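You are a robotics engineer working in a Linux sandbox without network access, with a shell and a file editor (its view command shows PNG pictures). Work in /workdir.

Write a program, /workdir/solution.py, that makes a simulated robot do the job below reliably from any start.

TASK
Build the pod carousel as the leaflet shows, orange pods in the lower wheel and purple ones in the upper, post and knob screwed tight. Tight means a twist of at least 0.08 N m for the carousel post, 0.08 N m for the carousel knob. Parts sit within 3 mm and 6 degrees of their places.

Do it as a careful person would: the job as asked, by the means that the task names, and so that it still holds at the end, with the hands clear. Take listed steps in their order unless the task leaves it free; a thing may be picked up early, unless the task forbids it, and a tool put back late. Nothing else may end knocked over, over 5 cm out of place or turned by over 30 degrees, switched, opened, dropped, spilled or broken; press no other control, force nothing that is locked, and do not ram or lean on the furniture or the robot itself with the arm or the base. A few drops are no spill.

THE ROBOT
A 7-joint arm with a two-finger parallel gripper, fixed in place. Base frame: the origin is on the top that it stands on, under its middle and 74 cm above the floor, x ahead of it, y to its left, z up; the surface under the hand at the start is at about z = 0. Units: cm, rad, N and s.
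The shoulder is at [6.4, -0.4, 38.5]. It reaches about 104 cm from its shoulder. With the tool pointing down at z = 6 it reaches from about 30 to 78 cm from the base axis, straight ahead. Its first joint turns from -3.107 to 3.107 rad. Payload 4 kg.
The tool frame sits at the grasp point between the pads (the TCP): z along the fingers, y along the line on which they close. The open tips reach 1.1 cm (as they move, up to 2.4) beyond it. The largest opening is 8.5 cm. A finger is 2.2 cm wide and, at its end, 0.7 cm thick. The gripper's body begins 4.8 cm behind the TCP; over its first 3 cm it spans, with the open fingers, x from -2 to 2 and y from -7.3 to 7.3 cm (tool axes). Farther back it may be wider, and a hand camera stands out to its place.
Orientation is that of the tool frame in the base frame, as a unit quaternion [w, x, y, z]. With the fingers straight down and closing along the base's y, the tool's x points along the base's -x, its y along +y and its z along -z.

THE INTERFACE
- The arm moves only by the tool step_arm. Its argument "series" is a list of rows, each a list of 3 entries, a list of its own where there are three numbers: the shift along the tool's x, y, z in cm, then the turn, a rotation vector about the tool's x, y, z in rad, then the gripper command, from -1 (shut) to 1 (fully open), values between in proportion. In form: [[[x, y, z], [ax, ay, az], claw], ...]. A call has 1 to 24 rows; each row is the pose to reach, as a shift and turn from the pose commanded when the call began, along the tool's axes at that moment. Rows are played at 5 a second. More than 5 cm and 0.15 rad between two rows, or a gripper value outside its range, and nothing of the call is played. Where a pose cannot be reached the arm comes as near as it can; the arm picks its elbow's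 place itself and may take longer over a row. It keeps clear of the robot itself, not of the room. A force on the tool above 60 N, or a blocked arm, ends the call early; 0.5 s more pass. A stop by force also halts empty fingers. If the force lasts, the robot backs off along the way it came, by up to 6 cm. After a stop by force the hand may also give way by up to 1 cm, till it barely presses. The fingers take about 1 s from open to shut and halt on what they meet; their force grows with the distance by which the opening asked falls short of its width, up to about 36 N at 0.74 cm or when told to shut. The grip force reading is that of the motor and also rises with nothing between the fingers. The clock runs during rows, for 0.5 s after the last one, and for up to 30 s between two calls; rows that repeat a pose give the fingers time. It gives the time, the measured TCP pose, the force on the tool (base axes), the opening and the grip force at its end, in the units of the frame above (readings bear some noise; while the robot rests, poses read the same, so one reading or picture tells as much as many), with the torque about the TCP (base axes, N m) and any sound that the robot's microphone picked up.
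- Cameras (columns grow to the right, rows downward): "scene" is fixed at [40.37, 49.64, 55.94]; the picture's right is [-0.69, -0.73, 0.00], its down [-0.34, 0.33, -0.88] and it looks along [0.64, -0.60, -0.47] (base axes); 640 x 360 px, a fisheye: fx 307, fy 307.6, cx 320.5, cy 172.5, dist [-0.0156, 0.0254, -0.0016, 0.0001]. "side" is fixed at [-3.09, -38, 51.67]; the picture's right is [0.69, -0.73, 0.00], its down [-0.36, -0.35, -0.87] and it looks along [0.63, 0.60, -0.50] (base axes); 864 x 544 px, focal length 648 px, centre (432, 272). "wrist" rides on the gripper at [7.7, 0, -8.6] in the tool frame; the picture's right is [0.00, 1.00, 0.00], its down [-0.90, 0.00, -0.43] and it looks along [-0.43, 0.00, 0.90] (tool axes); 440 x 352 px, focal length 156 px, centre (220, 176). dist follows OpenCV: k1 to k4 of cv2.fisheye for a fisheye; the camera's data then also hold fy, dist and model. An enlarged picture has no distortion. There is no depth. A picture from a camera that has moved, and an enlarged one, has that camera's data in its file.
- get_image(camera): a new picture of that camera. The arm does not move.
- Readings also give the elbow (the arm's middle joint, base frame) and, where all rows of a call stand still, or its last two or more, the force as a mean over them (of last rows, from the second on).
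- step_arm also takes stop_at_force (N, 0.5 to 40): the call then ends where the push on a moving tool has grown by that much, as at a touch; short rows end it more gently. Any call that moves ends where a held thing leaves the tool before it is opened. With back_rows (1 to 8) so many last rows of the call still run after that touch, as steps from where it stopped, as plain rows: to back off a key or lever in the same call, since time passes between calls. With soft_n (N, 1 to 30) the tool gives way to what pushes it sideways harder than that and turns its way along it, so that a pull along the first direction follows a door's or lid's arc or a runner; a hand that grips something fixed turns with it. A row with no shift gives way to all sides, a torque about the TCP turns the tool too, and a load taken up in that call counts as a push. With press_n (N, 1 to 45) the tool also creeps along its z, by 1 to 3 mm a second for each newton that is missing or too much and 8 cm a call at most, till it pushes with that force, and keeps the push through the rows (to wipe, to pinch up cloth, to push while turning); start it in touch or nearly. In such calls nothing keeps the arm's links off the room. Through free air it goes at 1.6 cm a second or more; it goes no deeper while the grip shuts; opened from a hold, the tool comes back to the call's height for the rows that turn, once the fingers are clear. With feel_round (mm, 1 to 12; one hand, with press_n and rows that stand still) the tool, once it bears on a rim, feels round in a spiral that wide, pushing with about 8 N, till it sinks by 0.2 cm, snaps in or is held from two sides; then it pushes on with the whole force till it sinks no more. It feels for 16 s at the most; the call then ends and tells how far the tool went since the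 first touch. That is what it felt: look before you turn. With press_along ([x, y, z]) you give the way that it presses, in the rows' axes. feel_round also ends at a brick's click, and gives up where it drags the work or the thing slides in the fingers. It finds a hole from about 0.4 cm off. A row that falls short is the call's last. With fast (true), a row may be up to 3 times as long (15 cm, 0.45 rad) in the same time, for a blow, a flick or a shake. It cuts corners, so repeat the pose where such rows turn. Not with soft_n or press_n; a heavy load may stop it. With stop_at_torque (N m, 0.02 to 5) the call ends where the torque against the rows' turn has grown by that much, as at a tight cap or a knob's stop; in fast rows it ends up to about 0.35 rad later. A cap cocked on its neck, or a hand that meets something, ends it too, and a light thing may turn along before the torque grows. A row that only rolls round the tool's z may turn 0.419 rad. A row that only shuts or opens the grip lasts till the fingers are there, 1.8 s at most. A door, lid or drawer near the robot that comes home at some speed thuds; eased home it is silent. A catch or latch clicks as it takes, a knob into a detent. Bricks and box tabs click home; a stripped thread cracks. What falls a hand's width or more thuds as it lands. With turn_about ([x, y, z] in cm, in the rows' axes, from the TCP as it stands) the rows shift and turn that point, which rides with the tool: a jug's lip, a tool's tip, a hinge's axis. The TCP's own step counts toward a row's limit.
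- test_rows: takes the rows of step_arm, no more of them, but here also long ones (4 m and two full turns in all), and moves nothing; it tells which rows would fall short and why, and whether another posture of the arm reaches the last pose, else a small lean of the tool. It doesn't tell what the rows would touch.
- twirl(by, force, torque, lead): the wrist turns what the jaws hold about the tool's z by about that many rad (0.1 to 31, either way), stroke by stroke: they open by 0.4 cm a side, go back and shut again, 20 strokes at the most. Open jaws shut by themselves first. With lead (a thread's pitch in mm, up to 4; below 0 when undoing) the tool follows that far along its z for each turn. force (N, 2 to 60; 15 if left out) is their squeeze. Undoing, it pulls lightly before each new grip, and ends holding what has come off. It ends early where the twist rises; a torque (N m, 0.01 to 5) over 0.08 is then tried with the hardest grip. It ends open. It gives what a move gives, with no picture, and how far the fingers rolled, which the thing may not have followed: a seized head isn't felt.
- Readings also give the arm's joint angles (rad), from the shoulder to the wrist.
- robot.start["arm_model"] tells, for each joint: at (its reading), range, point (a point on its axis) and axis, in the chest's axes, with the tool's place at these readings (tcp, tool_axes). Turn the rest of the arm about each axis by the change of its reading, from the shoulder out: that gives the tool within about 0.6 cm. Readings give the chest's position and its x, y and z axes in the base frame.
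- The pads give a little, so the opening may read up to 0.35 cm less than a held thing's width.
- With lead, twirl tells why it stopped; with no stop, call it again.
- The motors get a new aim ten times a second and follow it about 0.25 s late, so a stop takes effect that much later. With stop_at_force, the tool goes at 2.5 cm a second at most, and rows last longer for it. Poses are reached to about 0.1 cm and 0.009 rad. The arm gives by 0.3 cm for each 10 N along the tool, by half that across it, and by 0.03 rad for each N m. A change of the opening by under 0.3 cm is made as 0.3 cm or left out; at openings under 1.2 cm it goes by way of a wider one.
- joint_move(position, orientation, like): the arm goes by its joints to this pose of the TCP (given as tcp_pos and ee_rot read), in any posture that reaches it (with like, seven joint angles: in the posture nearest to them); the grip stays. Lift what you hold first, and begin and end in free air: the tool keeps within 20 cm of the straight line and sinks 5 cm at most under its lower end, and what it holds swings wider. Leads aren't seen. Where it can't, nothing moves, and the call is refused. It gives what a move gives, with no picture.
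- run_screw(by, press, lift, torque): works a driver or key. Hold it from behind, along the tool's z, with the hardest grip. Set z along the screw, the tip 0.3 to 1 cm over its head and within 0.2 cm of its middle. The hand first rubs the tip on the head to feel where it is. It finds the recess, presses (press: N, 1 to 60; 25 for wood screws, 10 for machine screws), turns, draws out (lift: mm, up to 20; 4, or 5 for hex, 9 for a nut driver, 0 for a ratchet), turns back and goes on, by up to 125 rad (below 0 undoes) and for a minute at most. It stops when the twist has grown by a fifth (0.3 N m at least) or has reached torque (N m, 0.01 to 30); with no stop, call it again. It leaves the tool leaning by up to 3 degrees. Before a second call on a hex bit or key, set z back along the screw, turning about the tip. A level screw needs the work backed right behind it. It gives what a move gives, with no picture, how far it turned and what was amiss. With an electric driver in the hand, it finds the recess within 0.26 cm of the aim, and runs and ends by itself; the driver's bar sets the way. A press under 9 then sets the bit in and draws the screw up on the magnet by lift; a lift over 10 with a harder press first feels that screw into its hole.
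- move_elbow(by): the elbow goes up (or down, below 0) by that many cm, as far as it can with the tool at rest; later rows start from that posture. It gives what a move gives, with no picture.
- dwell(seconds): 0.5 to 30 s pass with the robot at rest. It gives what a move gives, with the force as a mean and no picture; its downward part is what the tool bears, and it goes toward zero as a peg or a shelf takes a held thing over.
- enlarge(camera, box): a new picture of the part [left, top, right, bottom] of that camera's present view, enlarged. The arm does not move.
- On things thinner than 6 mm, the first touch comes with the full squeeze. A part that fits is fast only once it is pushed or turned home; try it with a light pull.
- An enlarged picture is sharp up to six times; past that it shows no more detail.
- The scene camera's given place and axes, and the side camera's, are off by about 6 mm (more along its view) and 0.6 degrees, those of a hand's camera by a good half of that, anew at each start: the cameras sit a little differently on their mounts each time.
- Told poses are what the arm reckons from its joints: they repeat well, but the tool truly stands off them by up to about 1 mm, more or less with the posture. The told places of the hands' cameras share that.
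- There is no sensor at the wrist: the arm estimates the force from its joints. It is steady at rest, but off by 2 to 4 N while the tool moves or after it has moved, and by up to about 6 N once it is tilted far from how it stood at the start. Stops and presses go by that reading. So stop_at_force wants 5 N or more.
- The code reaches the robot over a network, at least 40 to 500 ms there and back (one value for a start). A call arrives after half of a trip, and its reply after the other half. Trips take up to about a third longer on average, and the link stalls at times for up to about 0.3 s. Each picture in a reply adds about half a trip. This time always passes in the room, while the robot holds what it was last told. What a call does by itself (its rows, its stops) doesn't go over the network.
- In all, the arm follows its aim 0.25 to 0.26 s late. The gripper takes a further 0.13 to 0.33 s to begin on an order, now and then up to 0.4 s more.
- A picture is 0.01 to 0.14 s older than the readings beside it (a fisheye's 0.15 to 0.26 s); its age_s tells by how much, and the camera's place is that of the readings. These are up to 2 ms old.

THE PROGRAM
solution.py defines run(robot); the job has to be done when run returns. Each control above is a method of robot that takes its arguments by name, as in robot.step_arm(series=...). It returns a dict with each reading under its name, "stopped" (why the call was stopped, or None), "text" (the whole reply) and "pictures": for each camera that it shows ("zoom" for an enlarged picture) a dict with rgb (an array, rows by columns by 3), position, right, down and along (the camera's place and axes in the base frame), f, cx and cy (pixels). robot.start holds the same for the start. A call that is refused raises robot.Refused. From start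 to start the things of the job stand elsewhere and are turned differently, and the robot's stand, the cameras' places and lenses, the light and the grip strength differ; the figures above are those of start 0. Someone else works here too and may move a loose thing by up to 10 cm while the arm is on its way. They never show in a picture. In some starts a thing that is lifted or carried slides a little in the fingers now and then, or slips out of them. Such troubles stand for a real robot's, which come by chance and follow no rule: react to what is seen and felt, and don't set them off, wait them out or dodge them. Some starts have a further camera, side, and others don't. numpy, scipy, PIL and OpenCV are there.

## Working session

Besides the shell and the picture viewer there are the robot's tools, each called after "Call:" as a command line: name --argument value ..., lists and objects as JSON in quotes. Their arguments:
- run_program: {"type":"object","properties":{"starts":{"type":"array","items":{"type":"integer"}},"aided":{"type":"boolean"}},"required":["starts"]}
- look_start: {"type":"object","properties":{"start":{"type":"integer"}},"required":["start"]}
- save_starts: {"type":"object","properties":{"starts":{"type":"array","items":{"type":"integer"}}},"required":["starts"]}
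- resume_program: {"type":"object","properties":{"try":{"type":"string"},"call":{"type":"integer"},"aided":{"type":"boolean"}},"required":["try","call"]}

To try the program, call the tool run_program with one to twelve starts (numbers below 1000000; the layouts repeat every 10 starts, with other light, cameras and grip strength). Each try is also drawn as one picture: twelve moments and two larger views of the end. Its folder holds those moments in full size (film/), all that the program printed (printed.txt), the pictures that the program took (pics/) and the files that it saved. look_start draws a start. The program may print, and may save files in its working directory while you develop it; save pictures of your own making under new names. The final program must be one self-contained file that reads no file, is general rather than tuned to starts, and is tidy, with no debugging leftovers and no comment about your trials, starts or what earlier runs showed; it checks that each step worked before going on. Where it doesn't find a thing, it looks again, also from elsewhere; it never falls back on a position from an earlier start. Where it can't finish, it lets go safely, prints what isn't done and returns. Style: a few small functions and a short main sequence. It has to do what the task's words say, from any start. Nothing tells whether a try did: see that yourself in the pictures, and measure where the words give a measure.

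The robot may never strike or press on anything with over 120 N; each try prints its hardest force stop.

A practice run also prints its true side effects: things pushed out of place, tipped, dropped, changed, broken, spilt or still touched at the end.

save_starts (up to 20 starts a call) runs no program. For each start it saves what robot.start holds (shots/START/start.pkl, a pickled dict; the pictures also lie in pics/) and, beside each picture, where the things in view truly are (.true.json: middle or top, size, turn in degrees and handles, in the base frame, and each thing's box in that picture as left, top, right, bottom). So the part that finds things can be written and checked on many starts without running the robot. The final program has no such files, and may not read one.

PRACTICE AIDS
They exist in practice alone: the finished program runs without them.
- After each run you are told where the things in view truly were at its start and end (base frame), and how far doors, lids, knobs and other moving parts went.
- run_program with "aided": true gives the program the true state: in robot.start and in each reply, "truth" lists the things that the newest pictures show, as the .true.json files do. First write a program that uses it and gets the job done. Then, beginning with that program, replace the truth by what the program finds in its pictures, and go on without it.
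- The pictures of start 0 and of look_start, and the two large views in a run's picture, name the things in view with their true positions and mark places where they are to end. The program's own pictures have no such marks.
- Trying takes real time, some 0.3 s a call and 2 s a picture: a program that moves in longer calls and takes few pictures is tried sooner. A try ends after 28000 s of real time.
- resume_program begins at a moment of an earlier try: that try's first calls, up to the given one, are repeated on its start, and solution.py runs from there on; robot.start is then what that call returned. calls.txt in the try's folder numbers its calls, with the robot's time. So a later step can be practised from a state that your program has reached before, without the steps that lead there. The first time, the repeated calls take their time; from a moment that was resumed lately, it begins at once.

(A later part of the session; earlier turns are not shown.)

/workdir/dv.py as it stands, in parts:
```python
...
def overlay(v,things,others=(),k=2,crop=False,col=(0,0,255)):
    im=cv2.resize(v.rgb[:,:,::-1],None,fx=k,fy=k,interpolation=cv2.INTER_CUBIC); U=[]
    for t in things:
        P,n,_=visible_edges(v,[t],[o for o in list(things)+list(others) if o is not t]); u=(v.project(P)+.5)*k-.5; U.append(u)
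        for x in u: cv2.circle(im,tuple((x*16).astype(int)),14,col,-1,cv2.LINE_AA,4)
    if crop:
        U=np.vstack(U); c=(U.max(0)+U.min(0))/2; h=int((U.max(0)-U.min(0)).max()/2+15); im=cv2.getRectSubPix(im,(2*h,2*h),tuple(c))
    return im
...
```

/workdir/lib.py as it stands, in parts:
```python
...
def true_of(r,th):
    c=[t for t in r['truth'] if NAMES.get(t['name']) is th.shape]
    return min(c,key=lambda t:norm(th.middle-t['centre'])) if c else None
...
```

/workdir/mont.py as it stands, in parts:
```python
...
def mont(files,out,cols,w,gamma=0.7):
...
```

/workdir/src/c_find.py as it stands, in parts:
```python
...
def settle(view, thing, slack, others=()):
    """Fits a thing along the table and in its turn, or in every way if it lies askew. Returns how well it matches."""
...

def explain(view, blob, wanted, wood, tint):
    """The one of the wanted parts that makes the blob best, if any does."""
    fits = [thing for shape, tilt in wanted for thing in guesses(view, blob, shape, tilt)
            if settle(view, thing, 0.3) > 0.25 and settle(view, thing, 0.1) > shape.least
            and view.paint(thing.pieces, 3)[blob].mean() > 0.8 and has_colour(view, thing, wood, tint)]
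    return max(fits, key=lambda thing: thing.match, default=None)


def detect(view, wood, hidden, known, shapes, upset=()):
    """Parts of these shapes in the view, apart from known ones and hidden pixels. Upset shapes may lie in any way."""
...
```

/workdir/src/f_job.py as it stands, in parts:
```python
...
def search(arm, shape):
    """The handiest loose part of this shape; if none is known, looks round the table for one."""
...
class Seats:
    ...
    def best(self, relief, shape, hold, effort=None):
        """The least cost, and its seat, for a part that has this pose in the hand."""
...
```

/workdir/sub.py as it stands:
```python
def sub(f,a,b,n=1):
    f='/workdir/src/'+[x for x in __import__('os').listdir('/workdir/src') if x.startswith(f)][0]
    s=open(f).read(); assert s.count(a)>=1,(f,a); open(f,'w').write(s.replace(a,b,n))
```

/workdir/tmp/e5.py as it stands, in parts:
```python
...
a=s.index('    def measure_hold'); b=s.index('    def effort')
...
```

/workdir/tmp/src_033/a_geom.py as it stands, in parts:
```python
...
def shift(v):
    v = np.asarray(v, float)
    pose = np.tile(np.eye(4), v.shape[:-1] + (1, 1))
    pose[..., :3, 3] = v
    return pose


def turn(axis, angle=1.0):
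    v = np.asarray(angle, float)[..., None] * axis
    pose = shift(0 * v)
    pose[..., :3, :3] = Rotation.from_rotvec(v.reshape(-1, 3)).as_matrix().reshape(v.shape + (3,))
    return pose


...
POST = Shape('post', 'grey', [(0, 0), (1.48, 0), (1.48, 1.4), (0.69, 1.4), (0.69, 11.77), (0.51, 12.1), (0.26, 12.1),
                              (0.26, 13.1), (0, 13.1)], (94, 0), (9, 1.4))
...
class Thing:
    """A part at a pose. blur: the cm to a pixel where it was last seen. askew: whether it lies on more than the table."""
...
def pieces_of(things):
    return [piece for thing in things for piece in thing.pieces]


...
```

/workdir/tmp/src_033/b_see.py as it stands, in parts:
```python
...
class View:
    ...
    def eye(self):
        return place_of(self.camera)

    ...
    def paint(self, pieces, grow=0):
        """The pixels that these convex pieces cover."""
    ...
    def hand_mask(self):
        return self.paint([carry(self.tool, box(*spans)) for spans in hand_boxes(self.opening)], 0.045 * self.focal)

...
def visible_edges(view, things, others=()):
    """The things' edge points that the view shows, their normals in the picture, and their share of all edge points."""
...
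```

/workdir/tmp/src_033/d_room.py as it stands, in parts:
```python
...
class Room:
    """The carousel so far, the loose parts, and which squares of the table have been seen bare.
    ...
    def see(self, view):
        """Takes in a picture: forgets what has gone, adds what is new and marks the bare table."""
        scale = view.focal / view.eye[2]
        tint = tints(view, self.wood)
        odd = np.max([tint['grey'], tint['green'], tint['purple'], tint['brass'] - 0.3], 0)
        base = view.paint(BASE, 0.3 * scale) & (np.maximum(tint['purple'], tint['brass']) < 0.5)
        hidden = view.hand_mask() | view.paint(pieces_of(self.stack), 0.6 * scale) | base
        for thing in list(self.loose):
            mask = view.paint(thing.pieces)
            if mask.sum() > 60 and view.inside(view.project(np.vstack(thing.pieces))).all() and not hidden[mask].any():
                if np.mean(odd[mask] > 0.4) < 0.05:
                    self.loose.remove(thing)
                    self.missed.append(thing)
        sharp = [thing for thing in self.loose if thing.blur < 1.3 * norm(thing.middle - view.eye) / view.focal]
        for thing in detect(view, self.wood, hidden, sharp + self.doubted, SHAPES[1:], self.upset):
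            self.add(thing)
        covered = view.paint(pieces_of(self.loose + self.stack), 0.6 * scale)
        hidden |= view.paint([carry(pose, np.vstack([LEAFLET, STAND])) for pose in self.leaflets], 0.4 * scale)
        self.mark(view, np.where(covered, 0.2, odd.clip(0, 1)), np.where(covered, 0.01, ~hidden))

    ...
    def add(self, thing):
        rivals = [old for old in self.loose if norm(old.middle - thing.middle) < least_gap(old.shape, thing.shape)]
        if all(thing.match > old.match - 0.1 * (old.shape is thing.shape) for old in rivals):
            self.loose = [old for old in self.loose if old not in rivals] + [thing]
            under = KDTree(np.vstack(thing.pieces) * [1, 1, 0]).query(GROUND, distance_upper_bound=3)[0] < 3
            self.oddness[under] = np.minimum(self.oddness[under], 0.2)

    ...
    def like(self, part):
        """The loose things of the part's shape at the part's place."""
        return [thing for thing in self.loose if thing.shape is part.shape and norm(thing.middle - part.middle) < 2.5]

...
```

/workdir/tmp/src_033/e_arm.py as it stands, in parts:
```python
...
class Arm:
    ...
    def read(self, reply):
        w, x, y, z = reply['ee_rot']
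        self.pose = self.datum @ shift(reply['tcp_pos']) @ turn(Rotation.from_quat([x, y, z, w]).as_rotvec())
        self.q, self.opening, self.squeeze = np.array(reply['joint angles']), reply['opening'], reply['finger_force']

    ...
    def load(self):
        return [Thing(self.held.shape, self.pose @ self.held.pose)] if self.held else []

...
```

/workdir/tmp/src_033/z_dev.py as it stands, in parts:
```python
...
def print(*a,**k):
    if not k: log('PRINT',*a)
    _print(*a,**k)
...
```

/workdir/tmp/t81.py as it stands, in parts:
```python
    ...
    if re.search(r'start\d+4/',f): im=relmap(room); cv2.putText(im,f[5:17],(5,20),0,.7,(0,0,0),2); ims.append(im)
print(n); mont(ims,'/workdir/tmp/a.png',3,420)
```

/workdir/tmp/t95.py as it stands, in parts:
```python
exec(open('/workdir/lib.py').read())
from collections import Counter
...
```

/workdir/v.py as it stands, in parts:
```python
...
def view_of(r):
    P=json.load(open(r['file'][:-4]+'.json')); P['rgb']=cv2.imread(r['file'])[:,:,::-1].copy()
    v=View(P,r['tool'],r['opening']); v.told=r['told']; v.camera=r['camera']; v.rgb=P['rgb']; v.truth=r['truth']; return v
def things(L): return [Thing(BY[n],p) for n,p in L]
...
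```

```bash
cd /workdir; export OMP_NUM_THREADS=1; cat > tmp/t96.py <<'EOF'
exec(open('/workdir/lib.py').read())
def flipped(view,thing):
    other=Thing(thing.shape,shift(thing.middle)@turn(Z,np.pi)@shift(-thing.middle)@thing.pose)
    for s in (0.5,0.1): settle(view,other,s)
    return other
ims=[]
for run,p in (('023_start125',28),('025_start167',27),('027_start161',24),('027_start164',25),('027_start164',31),('027_start164',38)):
    R=load(run); r=R[p]; v=view_of(r)
    hidden=v.hand_mask()|v.paint(pieces_of(things(r['stack'])),0.6*v.focal/v.eye[2])
    for th in detect(v,r['wood'],hidden,[],[POST],()):
        t=true_of(r,th)
        if norm(th.middle-t['centre'])<4:
            o=flipped(v,th)
            for x in (th,o):
                im=overlay(v,[x],k=3,crop=True); im=cv2.resize(im,(400,400)); cv2.putText(im,f'{run[-3:]} {p} m{x.match:.2f} s{visible_edges(v,[x])[2]:.2f}',(5,25),0,.8,(0,255,255),2); ims.append(im)
            break
mont(ims,'/workdir/tmp/a.png',6,260)
EOF
python tmp/t96.py; sed -n 140,256p src/e_arm.py
```

```text
        rise = carry(goal, body)[:, 2].min() - 6
        if rise > 4 and self.aim[2, 3] < goal[2, 3] - 4:
            for distance, angle in product((14, 17, 20, 24), (0, 25, -25, 50, -50)):
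                stop = shift(carry(turn(Z, angle * DEG), [back])[0] * distance / (norm(back) + 0.1) - rise * Z) @ goal
                if distance < norm(back) - 3 and strain(stop[None], rise) < 2 and not relief.danger(carry(stop, body)):
                    self.travel(stop)
                    break
        self.travel(goal)

    def picture(self, frame=None):
        reply = self.robot.enlarge(camera='wrist', box=frame) if frame else self.robot.get_image(camera='wrist')
        return View(reply['pictures']['zoom' if frame else 'wrist'], self.pose, self.opening, self.mount, self.datum)

    def zoom(self, things, margin=1.2):
        """An enlarged picture of these things."""
        points = carry(inv(self.pose @ LENS @ self.mount), np.vstack(pieces_of(things)))
        size = np.array([WIDE, HIGH])
        pixels = (size / 2 + FOCAL * points[:, :2] / np.maximum(points[:, 2:], 1)).clip(0, size)
        low, high = pixels.min(0), pixels.max(0)
        half = size / 2 * np.clip(((high - low + 2 * margin * FOCAL / norm(points.mean(0))) / size).max(), 1 / 6, 0.99)
        centre = np.clip((low + high) / 2, half, size - half)
        return self.picture([*(centre - half).tolist(), *(centre + half).tolist()])

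    def possible_holds(self, margin, moves):
        """Looks at the held part; returns poses that it may have, with their scores.

        It may sit as believed, or have made one of the moves (a swing and two slides), which has to match better.
        """
        def score(seen, axes, slack):
            edges = fit(view, [seen], slack, axes=axes) * min(visible_edges(view, [seen])[2] / 0.8, 1)
            mask, swung = view.paint(seen.pieces), norm(seen.pose[:3, 2] - believed.pose[:3, 2])
            doubt = 0.04 * min(norm(seen.middle - believed.middle), 1) + np.interp(swung, [0, 0.1, 0.4, 0.8], doubts)
            return edges - (foreign & mask).sum() / (mask.sum() + 1) - doubt

        shape, believed, view = self.held.shape, self.load[0], self.zoom(self.load, margin)
        pod, axis, spin = shape in PODS, self.held.pose[:3, 2], 0.015 * (shape is WHEEL)
        own = binary_fill_holes(widen(tints(view, self.room.wood)[shape.colour] > 0.4, 3))
        foreign = pod & ~own & ~view.hand_mask() & (view.image[..., 0] < GLARE)
        doubts = (0, 0.04, 0.04, 0.04) if pod else (0, 0.03, 0.03, 0.12)
        axes = self.pose @ turn(Y, np.arctan2(axis[0], axis[2]))
        pinch = believed.point(shape.height) if pod else carry(self.pose, [(tip(self.opening) - 1.1) * Z])[0]
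        pivot = shift(pinch - place_of(axes)) @ axes
        still, shifted = Thing(shape, believed.pose), Thing(shape, believed.pose)
        options = [(score(still, axes, [0.03, 0.03, 0.03, 0, 0.003, spin]) + 0.08, believed),
                   (score(shifted, axes, [0.1, 0.07, 0.1, 0, 0.003, spin]) + 0.01, shifted)]
        for swing, sideways, along in moves:
            move = pivot @ turn(Y, swing) @ shift([sideways, 0, along]) @ inv(pivot)
            seen = Thing(shape, move @ believed.pose)
            if score(seen, move @ axes, [0.2, 0.04 + 0.06 * pod, 0.25, 0.04 * pod, 0.06, 2 * spin]) > 0.15:
                options.append((score(seen, move @ axes, [0.06, 0.02, 0.06, 0.015 * pod, 0.02, spin]), seen))
        return options

    def check_hold(self):
        """Measures how the held part sits in the fingers now; returns how far it has moved there."""
        believed, reach = self.load[0], self.held.shape.height // 3
        options = self.possible_holds(1.8, [(swing, *slide) for swing in (0, 0.2, -0.2) for slide in SLIDES])
        if max(score for score, _ in options) < 0.5:
            options += self.possible_holds(3.5, box(np.linspace(-1.75, 1.75, 15), [0], 0.9 * np.arange(-reach, reach + 1)))
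        seen = max(options, key=lambda option: option[0])[1]
        self.held.pose = inv(self.pose) @ seen.pose
        return norm(carry(seen.pose - believed.pose, seen.shape.hull), axis=1).max()

    def effort(self, tools):
        """The cost of going to these poses: low for staying, high where the arm has failed before."""
        def near(pose, distance, angle):
            return (norm(place_of(tools - pose), axis=1) < distance) & (norm((tools - pose)[:, :3, :3], axis=(1, 2)) < angle)

        way = norm((joints(tools) - self.q) * [1, 1, 1, 1, 1, 1, 0.5], axis=-1)
        return 0.25 * way + 2.5 * ~near(self.aim, 1.1, 0.11) + sum(4 * near(pose, 2, 0.4) for pose in self.failed)

    def look_at(self, point, eyes, distances=(21, 26, 32)):
        """Brings the camera safely over a point, on another side than the eyes used so far, and adds it to these."""
        options = box(np.arange(0, 360, 20) * DEG, np.array([0, 25, 50, -25]) * DEG, distances, np.array([-10, 8]) * DEG)
        yaw, lean, distance, inward = options.T
        aims = place_of(LENS) + distance[:, None] * (np.outer(np.cos(inward), Z) - np.outer(np.sin(inward), X))
        tools = shift(point) @ pointing(yaw, lean) @ shift(-aims)
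        slant = (place_of(tools @ LENS) - point) / distance[:, None]
        cost = strain(tools, 0) + self.effort(tools) + 0.08 * distance + 4 * (1 - slant[:, 2])
        cost += sum(8 * behind(place_of(tools @ LENS), point * [1, 1, 0] + z * Z, [PLATE]) for z in (1, 3, 5))
        for eye in eyes:
            cost += 6 * (slant @ (eye - point) / norm(eye - point) > 0.95)
        if self.held:
            cost += 2 * (inward > 0)
        relief, body = self.room.relief(), self.body()
        for tool in tools[np.argsort(cost)[:np.isfinite(cost).sum()]]:
            if not relief.danger(carry(tool, body) - 1.5 * Z):
                self.travel(tool)
                eyes.append(place_of(tool @ LENS))
                return True
        return False


def close(pose, other, distance=1.2, angle=0.15):
    way = inv(pose) @ other
    return norm(place_of(way)) < distance and norm(rotvec(way)) < angle


def lifted(pose, level):
    """The pose raised straight up toward a level, as far as the arm can follow."""
    for rise in np.arange(level - pose[2, 3], 0.5, -2):
        if np.isfinite(strain(pose[None], rise)[0]):
            return up(rise) @ pose
    return pose


def chain(start, end):
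    """Postures from one to another, with the joints turning evenly."""
    return np.linspace(start, end, int(abs(end - start)[:6].max() / 0.8) + 2)


def straight_chain(start, end):
    """Postures from one to another that keep the tool on a straight line, if there are such."""
    tools = tool_at(np.linspace(start, end, int((abs(end - start) * [2, 2, 2, 2, 2, 2, 1]).max()) + 2))
    tools[:, :3, 3] = np.linspace(*place_of(tools[[0, -1]]), len(tools))
    way = np.vstack([start, joints(tools[1:])])
    if np.isfinite(strain(tools[1:], 0)).all() and abs(np.diff(way, axis=0)).max() < 1.2:
        return way
```

View /workdir/tmp/a.png

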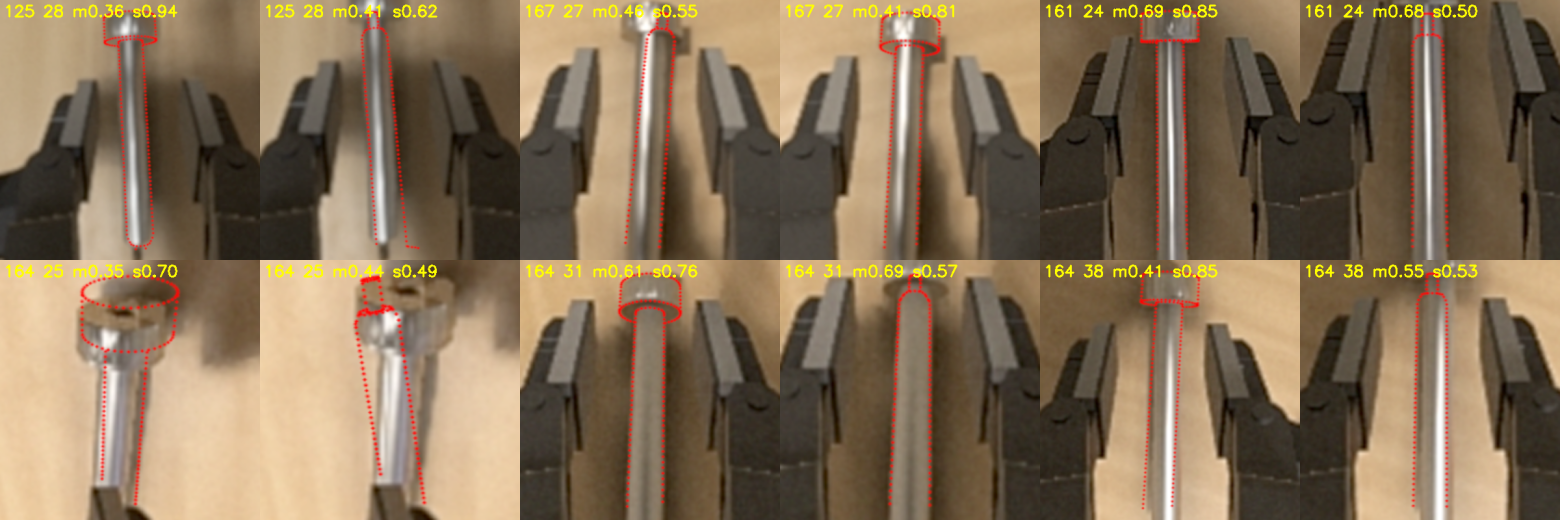

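```bash
cd /workdir; grep -vE "^\S+ \S+ +(\. |measure|TRUTH)" runs/025_start167/trace.txt | sed -n 8,75p | cut -c1-190; echo; grep -vE "^\S+ \S+ +(\. |measure|TRUTH)" runs/026_start150/trace.txt | sed -n 8,45p | cut -c1-190
```

```text
45 104  ======== advance 1 post cpu 29
45 104  in_the_way
45 104  = in_the_way <knob [46.05 22.67  1.49] m0.55> 
45 104  approach knob <knob [46.05 22.67  1.49] m0.55>
45 104   plan_grasp <knob [46.05 22.67  1.49] m0.55> 6
45 104   = plan_grasp [47.91 23.01  2.83] yaw10 lean-30 o5.0 
47 126   confirm <knob [46.05 22.67  1.49] m0.55>
49 126   = confirm <knob [46.12 22.71  1.49] m0.60> pic25 m0.60 err[-0.08 -0.09 -0.01] tilt 78/78
49 126   plan_grasp <knob [46.12 22.71  1.49] m0.60> 6
49 126   = plan_grasp [47.98 23.02  2.83] yaw9 lean-30 o5.0 
49 126  = approach (<knob [46.12 22.71  1.49] m0.60>, [47.98 23.02  2.83] yaw9 lean-30 o5.0) 
49 126  take <knob [46.12 22.71  1.49] m0.60> [47.98 23.02  2.83] yaw9 lean-30 o5.0
52 133   MODE sidestep 1
53 134   LIFT knob [0.  0.  2.5]
53 134  set_aside
53 134   bring
58 146   = bring ([55.5 36.5  0. ] yaw123 lean180, False) 
58 146   check_hold
59 146   = check_hold 0.00 pic26 hold [-1.    0.    2.12] axis [ 0.74 -0.   -0.67] err[-0.1   0.07  0.09] tilt 0/0
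59 146   bring
59 146   = bring ([55.5 36.5  0. ] yaw123 lean180, True) 
59 146   lower [55.5 36.5  0. ] yaw123 lean180 -1.00 7
61 151   = lower 0.10 
61 151   release 7.00
63 154  ======== advance 1 post cpu 32
63 154  in_the_way
63 154  approach post None
63 154   search post
63 154   = search <post [45.09 39.74  1.12] m0.50> 
63 154   plan_grasp <post [45.09 39.74  1.12] m0.50> 6
63 154   = plan_grasp [45.34 39.33  2.62] yaw121 lean50 o3.0 
65 159   confirm <post [45.09 39.74  1.12] m0.50>
67 159   = confirm <post [45.92 38.86  1.12] m0.50> pic28 m0.50 err[ 0.62 -0.54  0.02] tilt 94/94
67 159   plan_grasp <post [45.92 38.86  1.12] m0.50> 6
67 159   = plan_grasp [45.96 38.79  2.88] yaw118 lean-20 o3.0 
69 168   confirm <post [45.92 38.86  1.12] m0.50>
71 168   = confirm <post [45.24 39.31  1.12] m0.46> pic30 m0.46 err[-0.06 -0.09  0.02] tilt 94/94
71 168   plan_grasp <post [45.24 39.31  1.12] m0.46> 6
71 168   = plan_grasp [45.4  39.04  2.78] yaw119 lean40 o3.0 
73 176   confirm <post [45.24 39.31  1.12] m0.46>
75 176   = confirm <post [45.51 39.5   1.12] m0.41> pic32 m0.41 err[0.21 0.1  0.02] tilt 94/94
75 176   plan_grasp <post [45.51 39.5   1.12] m0.41> 6
75 176   = plan_grasp [45.66 39.22  2.78] yaw118 lean40 o3.0 
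75 176  = approach (<post [45.51 39.5   1.12] m0.41>, [45.66 39.22  2.78] yaw118 lean40 o3.0) 
75 176  take <post [45.51 39.5   1.12] m0.41> [45.66 39.22  2.78] yaw118 lean40 o3.0
79 185   LIFT post [-0.   0.   2.5]
79 185  set_aside
79 185   bring
84 197   = bring ([44.5 37.5  0. ] yaw-79 lean180, False) 
84 197   check_hold
86 197   = check_hold 0.00 pic34 hold [-0.82  0.    1.48] axis [-0.81  0.   -0.59] err[ 0.04 -0.02  0.12] tilt 0/0
86 197   bring
86 197   = bring ([44.5 37.5  0. ] yaw-79 lean180, True) 
86 197   lower [44.5 37.5  0. ] yaw-79 lean180 -1.00 7
88 209   = lower 0.04 
88 209   release 7.00
90 211  ======== advance 1 post cpu 47
90 211  in_the_way
90 211  approach post None
90 211   search post
90 211   = search <post [44.5  37.5   6.55] m0.50> 
90 211   plan_grasp <post [44.5  37.5   6.55] m0.50> 6
90 211   = plan_grasp [44.5  37.5  10.35] yaw25 lean0 o3.0 
95 221   confirm <post [44.5  37.5   6.55] m0.50>
97 221   = confirm <post [44.46 37.48  6.55] m0.52> pic36 m0.52 err[-0.04 -0.12  0.05] tilt 0/0
97 221   plan_grasp <post [44.46 37.48  6.55] m0.52> 6
97 221   = plan_grasp [44.46 37.48 10.35] yaw23 lean0 o3.0 
97 221  = approach (<post [44.46 37.48  6.55] m0.52>, [44.46 37.48 10.35] yaw23 lean0 o3.0) 

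46 106  ======== advance 1 post cpu 20
46 106  in_the_way
46 106  approach post None
46 106   search post
46 106   = search <post [36.33 17.92  1.12] m0.35> 
46 106   plan_grasp <post [36.33 17.92  1.12] m0.35> 6
46 106   = plan_grasp [36.78 14.84  2.87] yaw-81 lean-30 o3.0 
49 127   confirm <post [36.33 17.92  1.12] m0.35>
51 127   = confirm <post [35.72 19.48  1.12] m0.49> pic25 m0.49 err[ 0.02 -0.02  0.02] tilt 94/94
51 127   plan_grasp <post [35.72 19.48  1.12] m0.49> 6
51 127   = plan_grasp [35.43 21.47  2.62] yaw-81 lean-50 o3.0 
52 130   confirm <post [35.72 19.48  1.12] m0.49>
54 130   = confirm <post [35.69 19.56  1.12] m0.54> pic27 m0.54 err[-0.01  0.06  0.02] tilt 94/94
54 130   plan_grasp <post [35.69 19.56  1.12] m0.54> 6
54 130   = plan_grasp [35.4  21.55  2.62] yaw-81 lean-50 o3.0 
54 130  = approach (<post [35.69 19.56  1.12] m0.54>, [35.4  21.55  2.62] yaw-81 lean-50 o3.0) 
54 130  take <post [35.69 19.56  1.12] m0.54> [35.4  21.55  2.62] yaw-81 lean-50 o3.0
58 139  set_aside
58 139   bring
62 151    check_hold
63 151    = check_hold 0.00 pic28 hold [ 2.43 -0.   -0.56] axis [ 0.69 -0.   -0.72] err[-0.07  0.02  0.05] tilt 0/0
64 156   = bring ([39.5 32.5  0. ] yaw159 lean180, False) 
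64 156   check_hold
65 156   = check_hold 0.00 pic29 hold [ 2.43 -0.   -0.56] axis [ 0.69 -0.   -0.72] err[-0.04  0.    0.04] tilt 0/0
65 156   bring
65 156   = bring ([39.5 32.5  0. ] yaw159 lean180, True) 
65 156   lower [39.5 32.5  0. ] yaw159 lean180 -1.00 7
67 163   = lower 0.03 
67 163   release 7.00
69 166  ======== advance 1 post cpu 26
69 166  in_the_way
69 166  approach post None
69 166   search post
69 166   = search <post [39.5  32.5   6.55] m0.50> 
69 166   plan_grasp <post [39.5  32.5   6.55] m0.50> 6
69 166   = plan_grasp [39.5  32.5  10.35] yaw-170 lean0 o3.0 
73 174   confirm <post [39.5  32.5   6.55] m0.50>
75 174   = confirm <post [39.52 32.48  6.55] m0.50> pic31 m0.50 err[-0.08 -0.02  0.05] tilt 0/0
```

```bash
cd /workdir; export OMP_NUM_THREADS=1; python - <<'EOF'
exec(open('sub.py').read())
sub('d',"""SHAPES[1:], self.upset):
            self.add(thing)
""","""SHAPES[1:], self.upset):
            self.add(likelier(view, [thing, *map(replace, self.like(thing))]) if thing.shape is POST else thing)
""")
sub('c',"""def explain(view, blob""",'''def likelier(view, posts):
    """The sighting that the view bears out best. A post matches end for end too, above all where its collar is hidden."""
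    return max(posts, key=lambda post: settle(view, post, 0.2) * visible_edges(view, [post])[2])


def explain(view, blob''')
EOF
cat > tmp/t97.py <<'EOF'
exec(open('/workdir/lib.py').read())
from collections import Counter
C=Counter()
for d in sorted(glob.glob('/workdir/runs/02[2-7]*')+glob.glob('/workdir/runs/033*'))[int(sys.argv[1])::2]:
    if not os.path.exists(d+'/views.pkl'): continue
    run=d.split('/')[-1]
    try: R=load(run)
    except Exception: continue
    P=[int(m[1])-1 for l in open(d+'/trace.txt') if (m:=re.search(r'= confirm <(?:post).*?pic(\d+)',l))]
    for p in P:
        r=R.get(p)
        if not r or 'file' not in r or r['wood'] is None: continue
        v=view_of(r)
        hidden=v.hand_mask()|v.paint(pieces_of(things(r['stack'])),0.6*v.focal/v.eye[2])
        room=Room([],r['wood']); room.loose=things(r['loose'])
        for th in detect(v,r['wood'],hidden,[],[POST],()):
            t=true_of(r,th); e=norm(th.middle-t['centre']) if t else 99
            if e>4 or not room.like(th): continue
            m=th.match; old=room.like(th)[0]; o=likelier(v,[th,*map(replace,room.like(th))]); e2=norm(o.middle-t['centre'])
            same=old.pose[:3,2]@th.pose[:3,2]>0
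            C[bool(same),o is th]+=1
            if not same or e2>e+0.2 or o.match<0.33: print(run,p,'same',same,'new chosen',o is th,'e %.1f -> %.1f  m %.2f -> %.2f'%(e,e2,m,o.match))
print(C)
EOF
(timeout 570 python tmp/t97.py 0 > tmp/t95a.txt 2>&1 &) ; timeout 570 python tmp/t97.py 1 > tmp/t95b.txt 2>&1; sleep 15; cat tmp/t95a.txt tmp/t95b.txt
```

```text
033_start108 29 same False new chosen False e 2.0 -> 0.1  m 0.42 -> 0.55
Counter({(True, False): 25, (True, True): 16, (False, False): 1})
025_start167 27 same False new chosen False e 0.3 -> 0.1  m 0.46 -> 0.41
025_start167 29 same False new chosen True e 0.1 -> 0.1  m 0.52 -> 0.52
027_start164 38 same True new chosen False e 0.2 -> 1.5  m 0.41 -> 0.37
Counter({(True, False): 29, (True, True): 21, (False, False): 1, (False, True): 1})
```

```bash
cd /workdir; export OMP_NUM_THREADS=1; python - <<'EOF'
exec(open('sub.py').read())
sub('d',"self.add(likelier(view, [thing, *map(replace, self.like(thing))]) if thing.shape is POST else thing)","self.add(right_way_round(view, thing, self.like(thing)) if thing.shape is POST else thing)")
sub('c','''def likelier(view, posts):
    """The sighting that the view bears out best. A post matches end for end too, above all where its collar is hidden."""
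    return max(posts, key=lambda post: settle(view, post, 0.2) * visible_edges(view, [post])[2])
''','''def right_way_round(view, post, earlier):
    """A new sighting of the post, unless an earlier one with the ends exchanged accounts for more of the view."""
    rivals = [replace(old) for old in earlier if old.pose[:3, 2] @ post.pose[:3, 2] < 0]
    for rival in rivals:
        settle(view, rival, 0.2)
    return max([post, *rivals], key=lambda seen: seen.match * visible_edges(view, [seen])[2])
''')
EOF
sed -i 's/o=likelier(v,\[th,\*map(replace,room.like(th))\])/o=right_way_round(v,th,room.like(th))/; s/glob.glob(.\/workdir\/runs\/02\[2-7\]\*.)+glob.glob(.\/workdir\/runs\/033\*.))\[int(sys.argv\[1\])::2\]/glob.glob("\/workdir\/runs\/025_start167")+glob.glob("\/workdir\/runs\/027_start164")+glob.glob("\/workdir\/runs\/033_start108"))/' tmp/t97.py; python tmp/t97.py; cat build.py; python build.py dev extra tmp/x80.py; cat tmp/t82.py
```

```text
025_start167 27 same False new chosen False e 0.3 -> 0.1  m 0.46 -> 0.41
025_start167 29 same False new chosen True e 0.1 -> 0.1  m 0.52 -> 0.52
033_start108 29 same False new chosen False e 2.0 -> 0.1  m 0.42 -> 0.55
Counter({(True, True): 8, (False, False): 2, (False, True): 1})
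"""build.py [final] | [dev] [resume RUN STEP] [until N] [extra FILE]"""
import sys,glob,base64,zlib
a=sys.argv[1:]
src=''.join(open(f).read() for f in sorted(glob.glob('/workdir/src/[a-y]_*.py')))
if 'final' not in a:
    state='None'; until=int(a[a.index('until')+1]) if 'until' in a else 99
    if 'resume' in a:
        i=a.index('resume'); f=glob.glob(f'/workdir/runs/{a[i+1]}*/state_{a[i+2]}_call*.bin')[0]; print(f)
        state=repr(base64.b64encode(open(f,'rb').read()).decode()); state+='\nCALL0='+f.split('_call')[1][:-4]
    i=a.index('inject') if 'inject' in a else 0; src+='\nINJECT,SHARE=%s,%s\nTEST=%s'%(*(a[i+1:i+3] if i else (0,0)),'test' in a)
    src+=f'\n\nCALL0=0\nSTATE={state}\nUNTIL={until}\n'+open('/workdir/src/z_dev.py').read()
    if 'extra' in a: src+=open(a[a.index('extra')+1]).read()
open('/workdir/solution.py','w').write(src)
compile(src,'solution.py','exec')
import glob,re,sys
for f in sorted(glob.glob(f'runs/{sys.argv[1]}*/trace.txt')):
    out=[]
    for l in open(f):
        if m:=re.search(r'twirl by=(\S+) force=(\S+) torque=(\S+) lead=(\S+) .*? g \S+ (.*?) ?rolled (\S+) .*strokes: (\d+)',l):
            why=m[5]; w='R' if 'rose' in why else 'N' if 'nothing' in why else 'S' if 'slip' in why else '?'+why[:30] if why.strip() else ''
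            out.append('[%s %.1f:%s%s]'%({'31':'run','0.45':'chk','-0.7':'undo','0.5':'ref'}[m[1]],float(m[6]),m[7],w))
        elif m:=re.search(r'YAW (after \S+|before 0.08) foot \S+ \S+ (\S+) post-foot (\S+) ?(?:knob-post (\S+))?',l):
            out.append('f%s p%s%s'%(m[2],m[3],' k'+m[4] if m[4] and D else ''))
        elif re.search(r'^\d+ \d+ +screw',l): D=len([o for o in out if o=='\n  ']); out.append('\n  ')
        elif 'FORCED' in l: out.append('FORCED')
    print(f[5:-10],*out)
```

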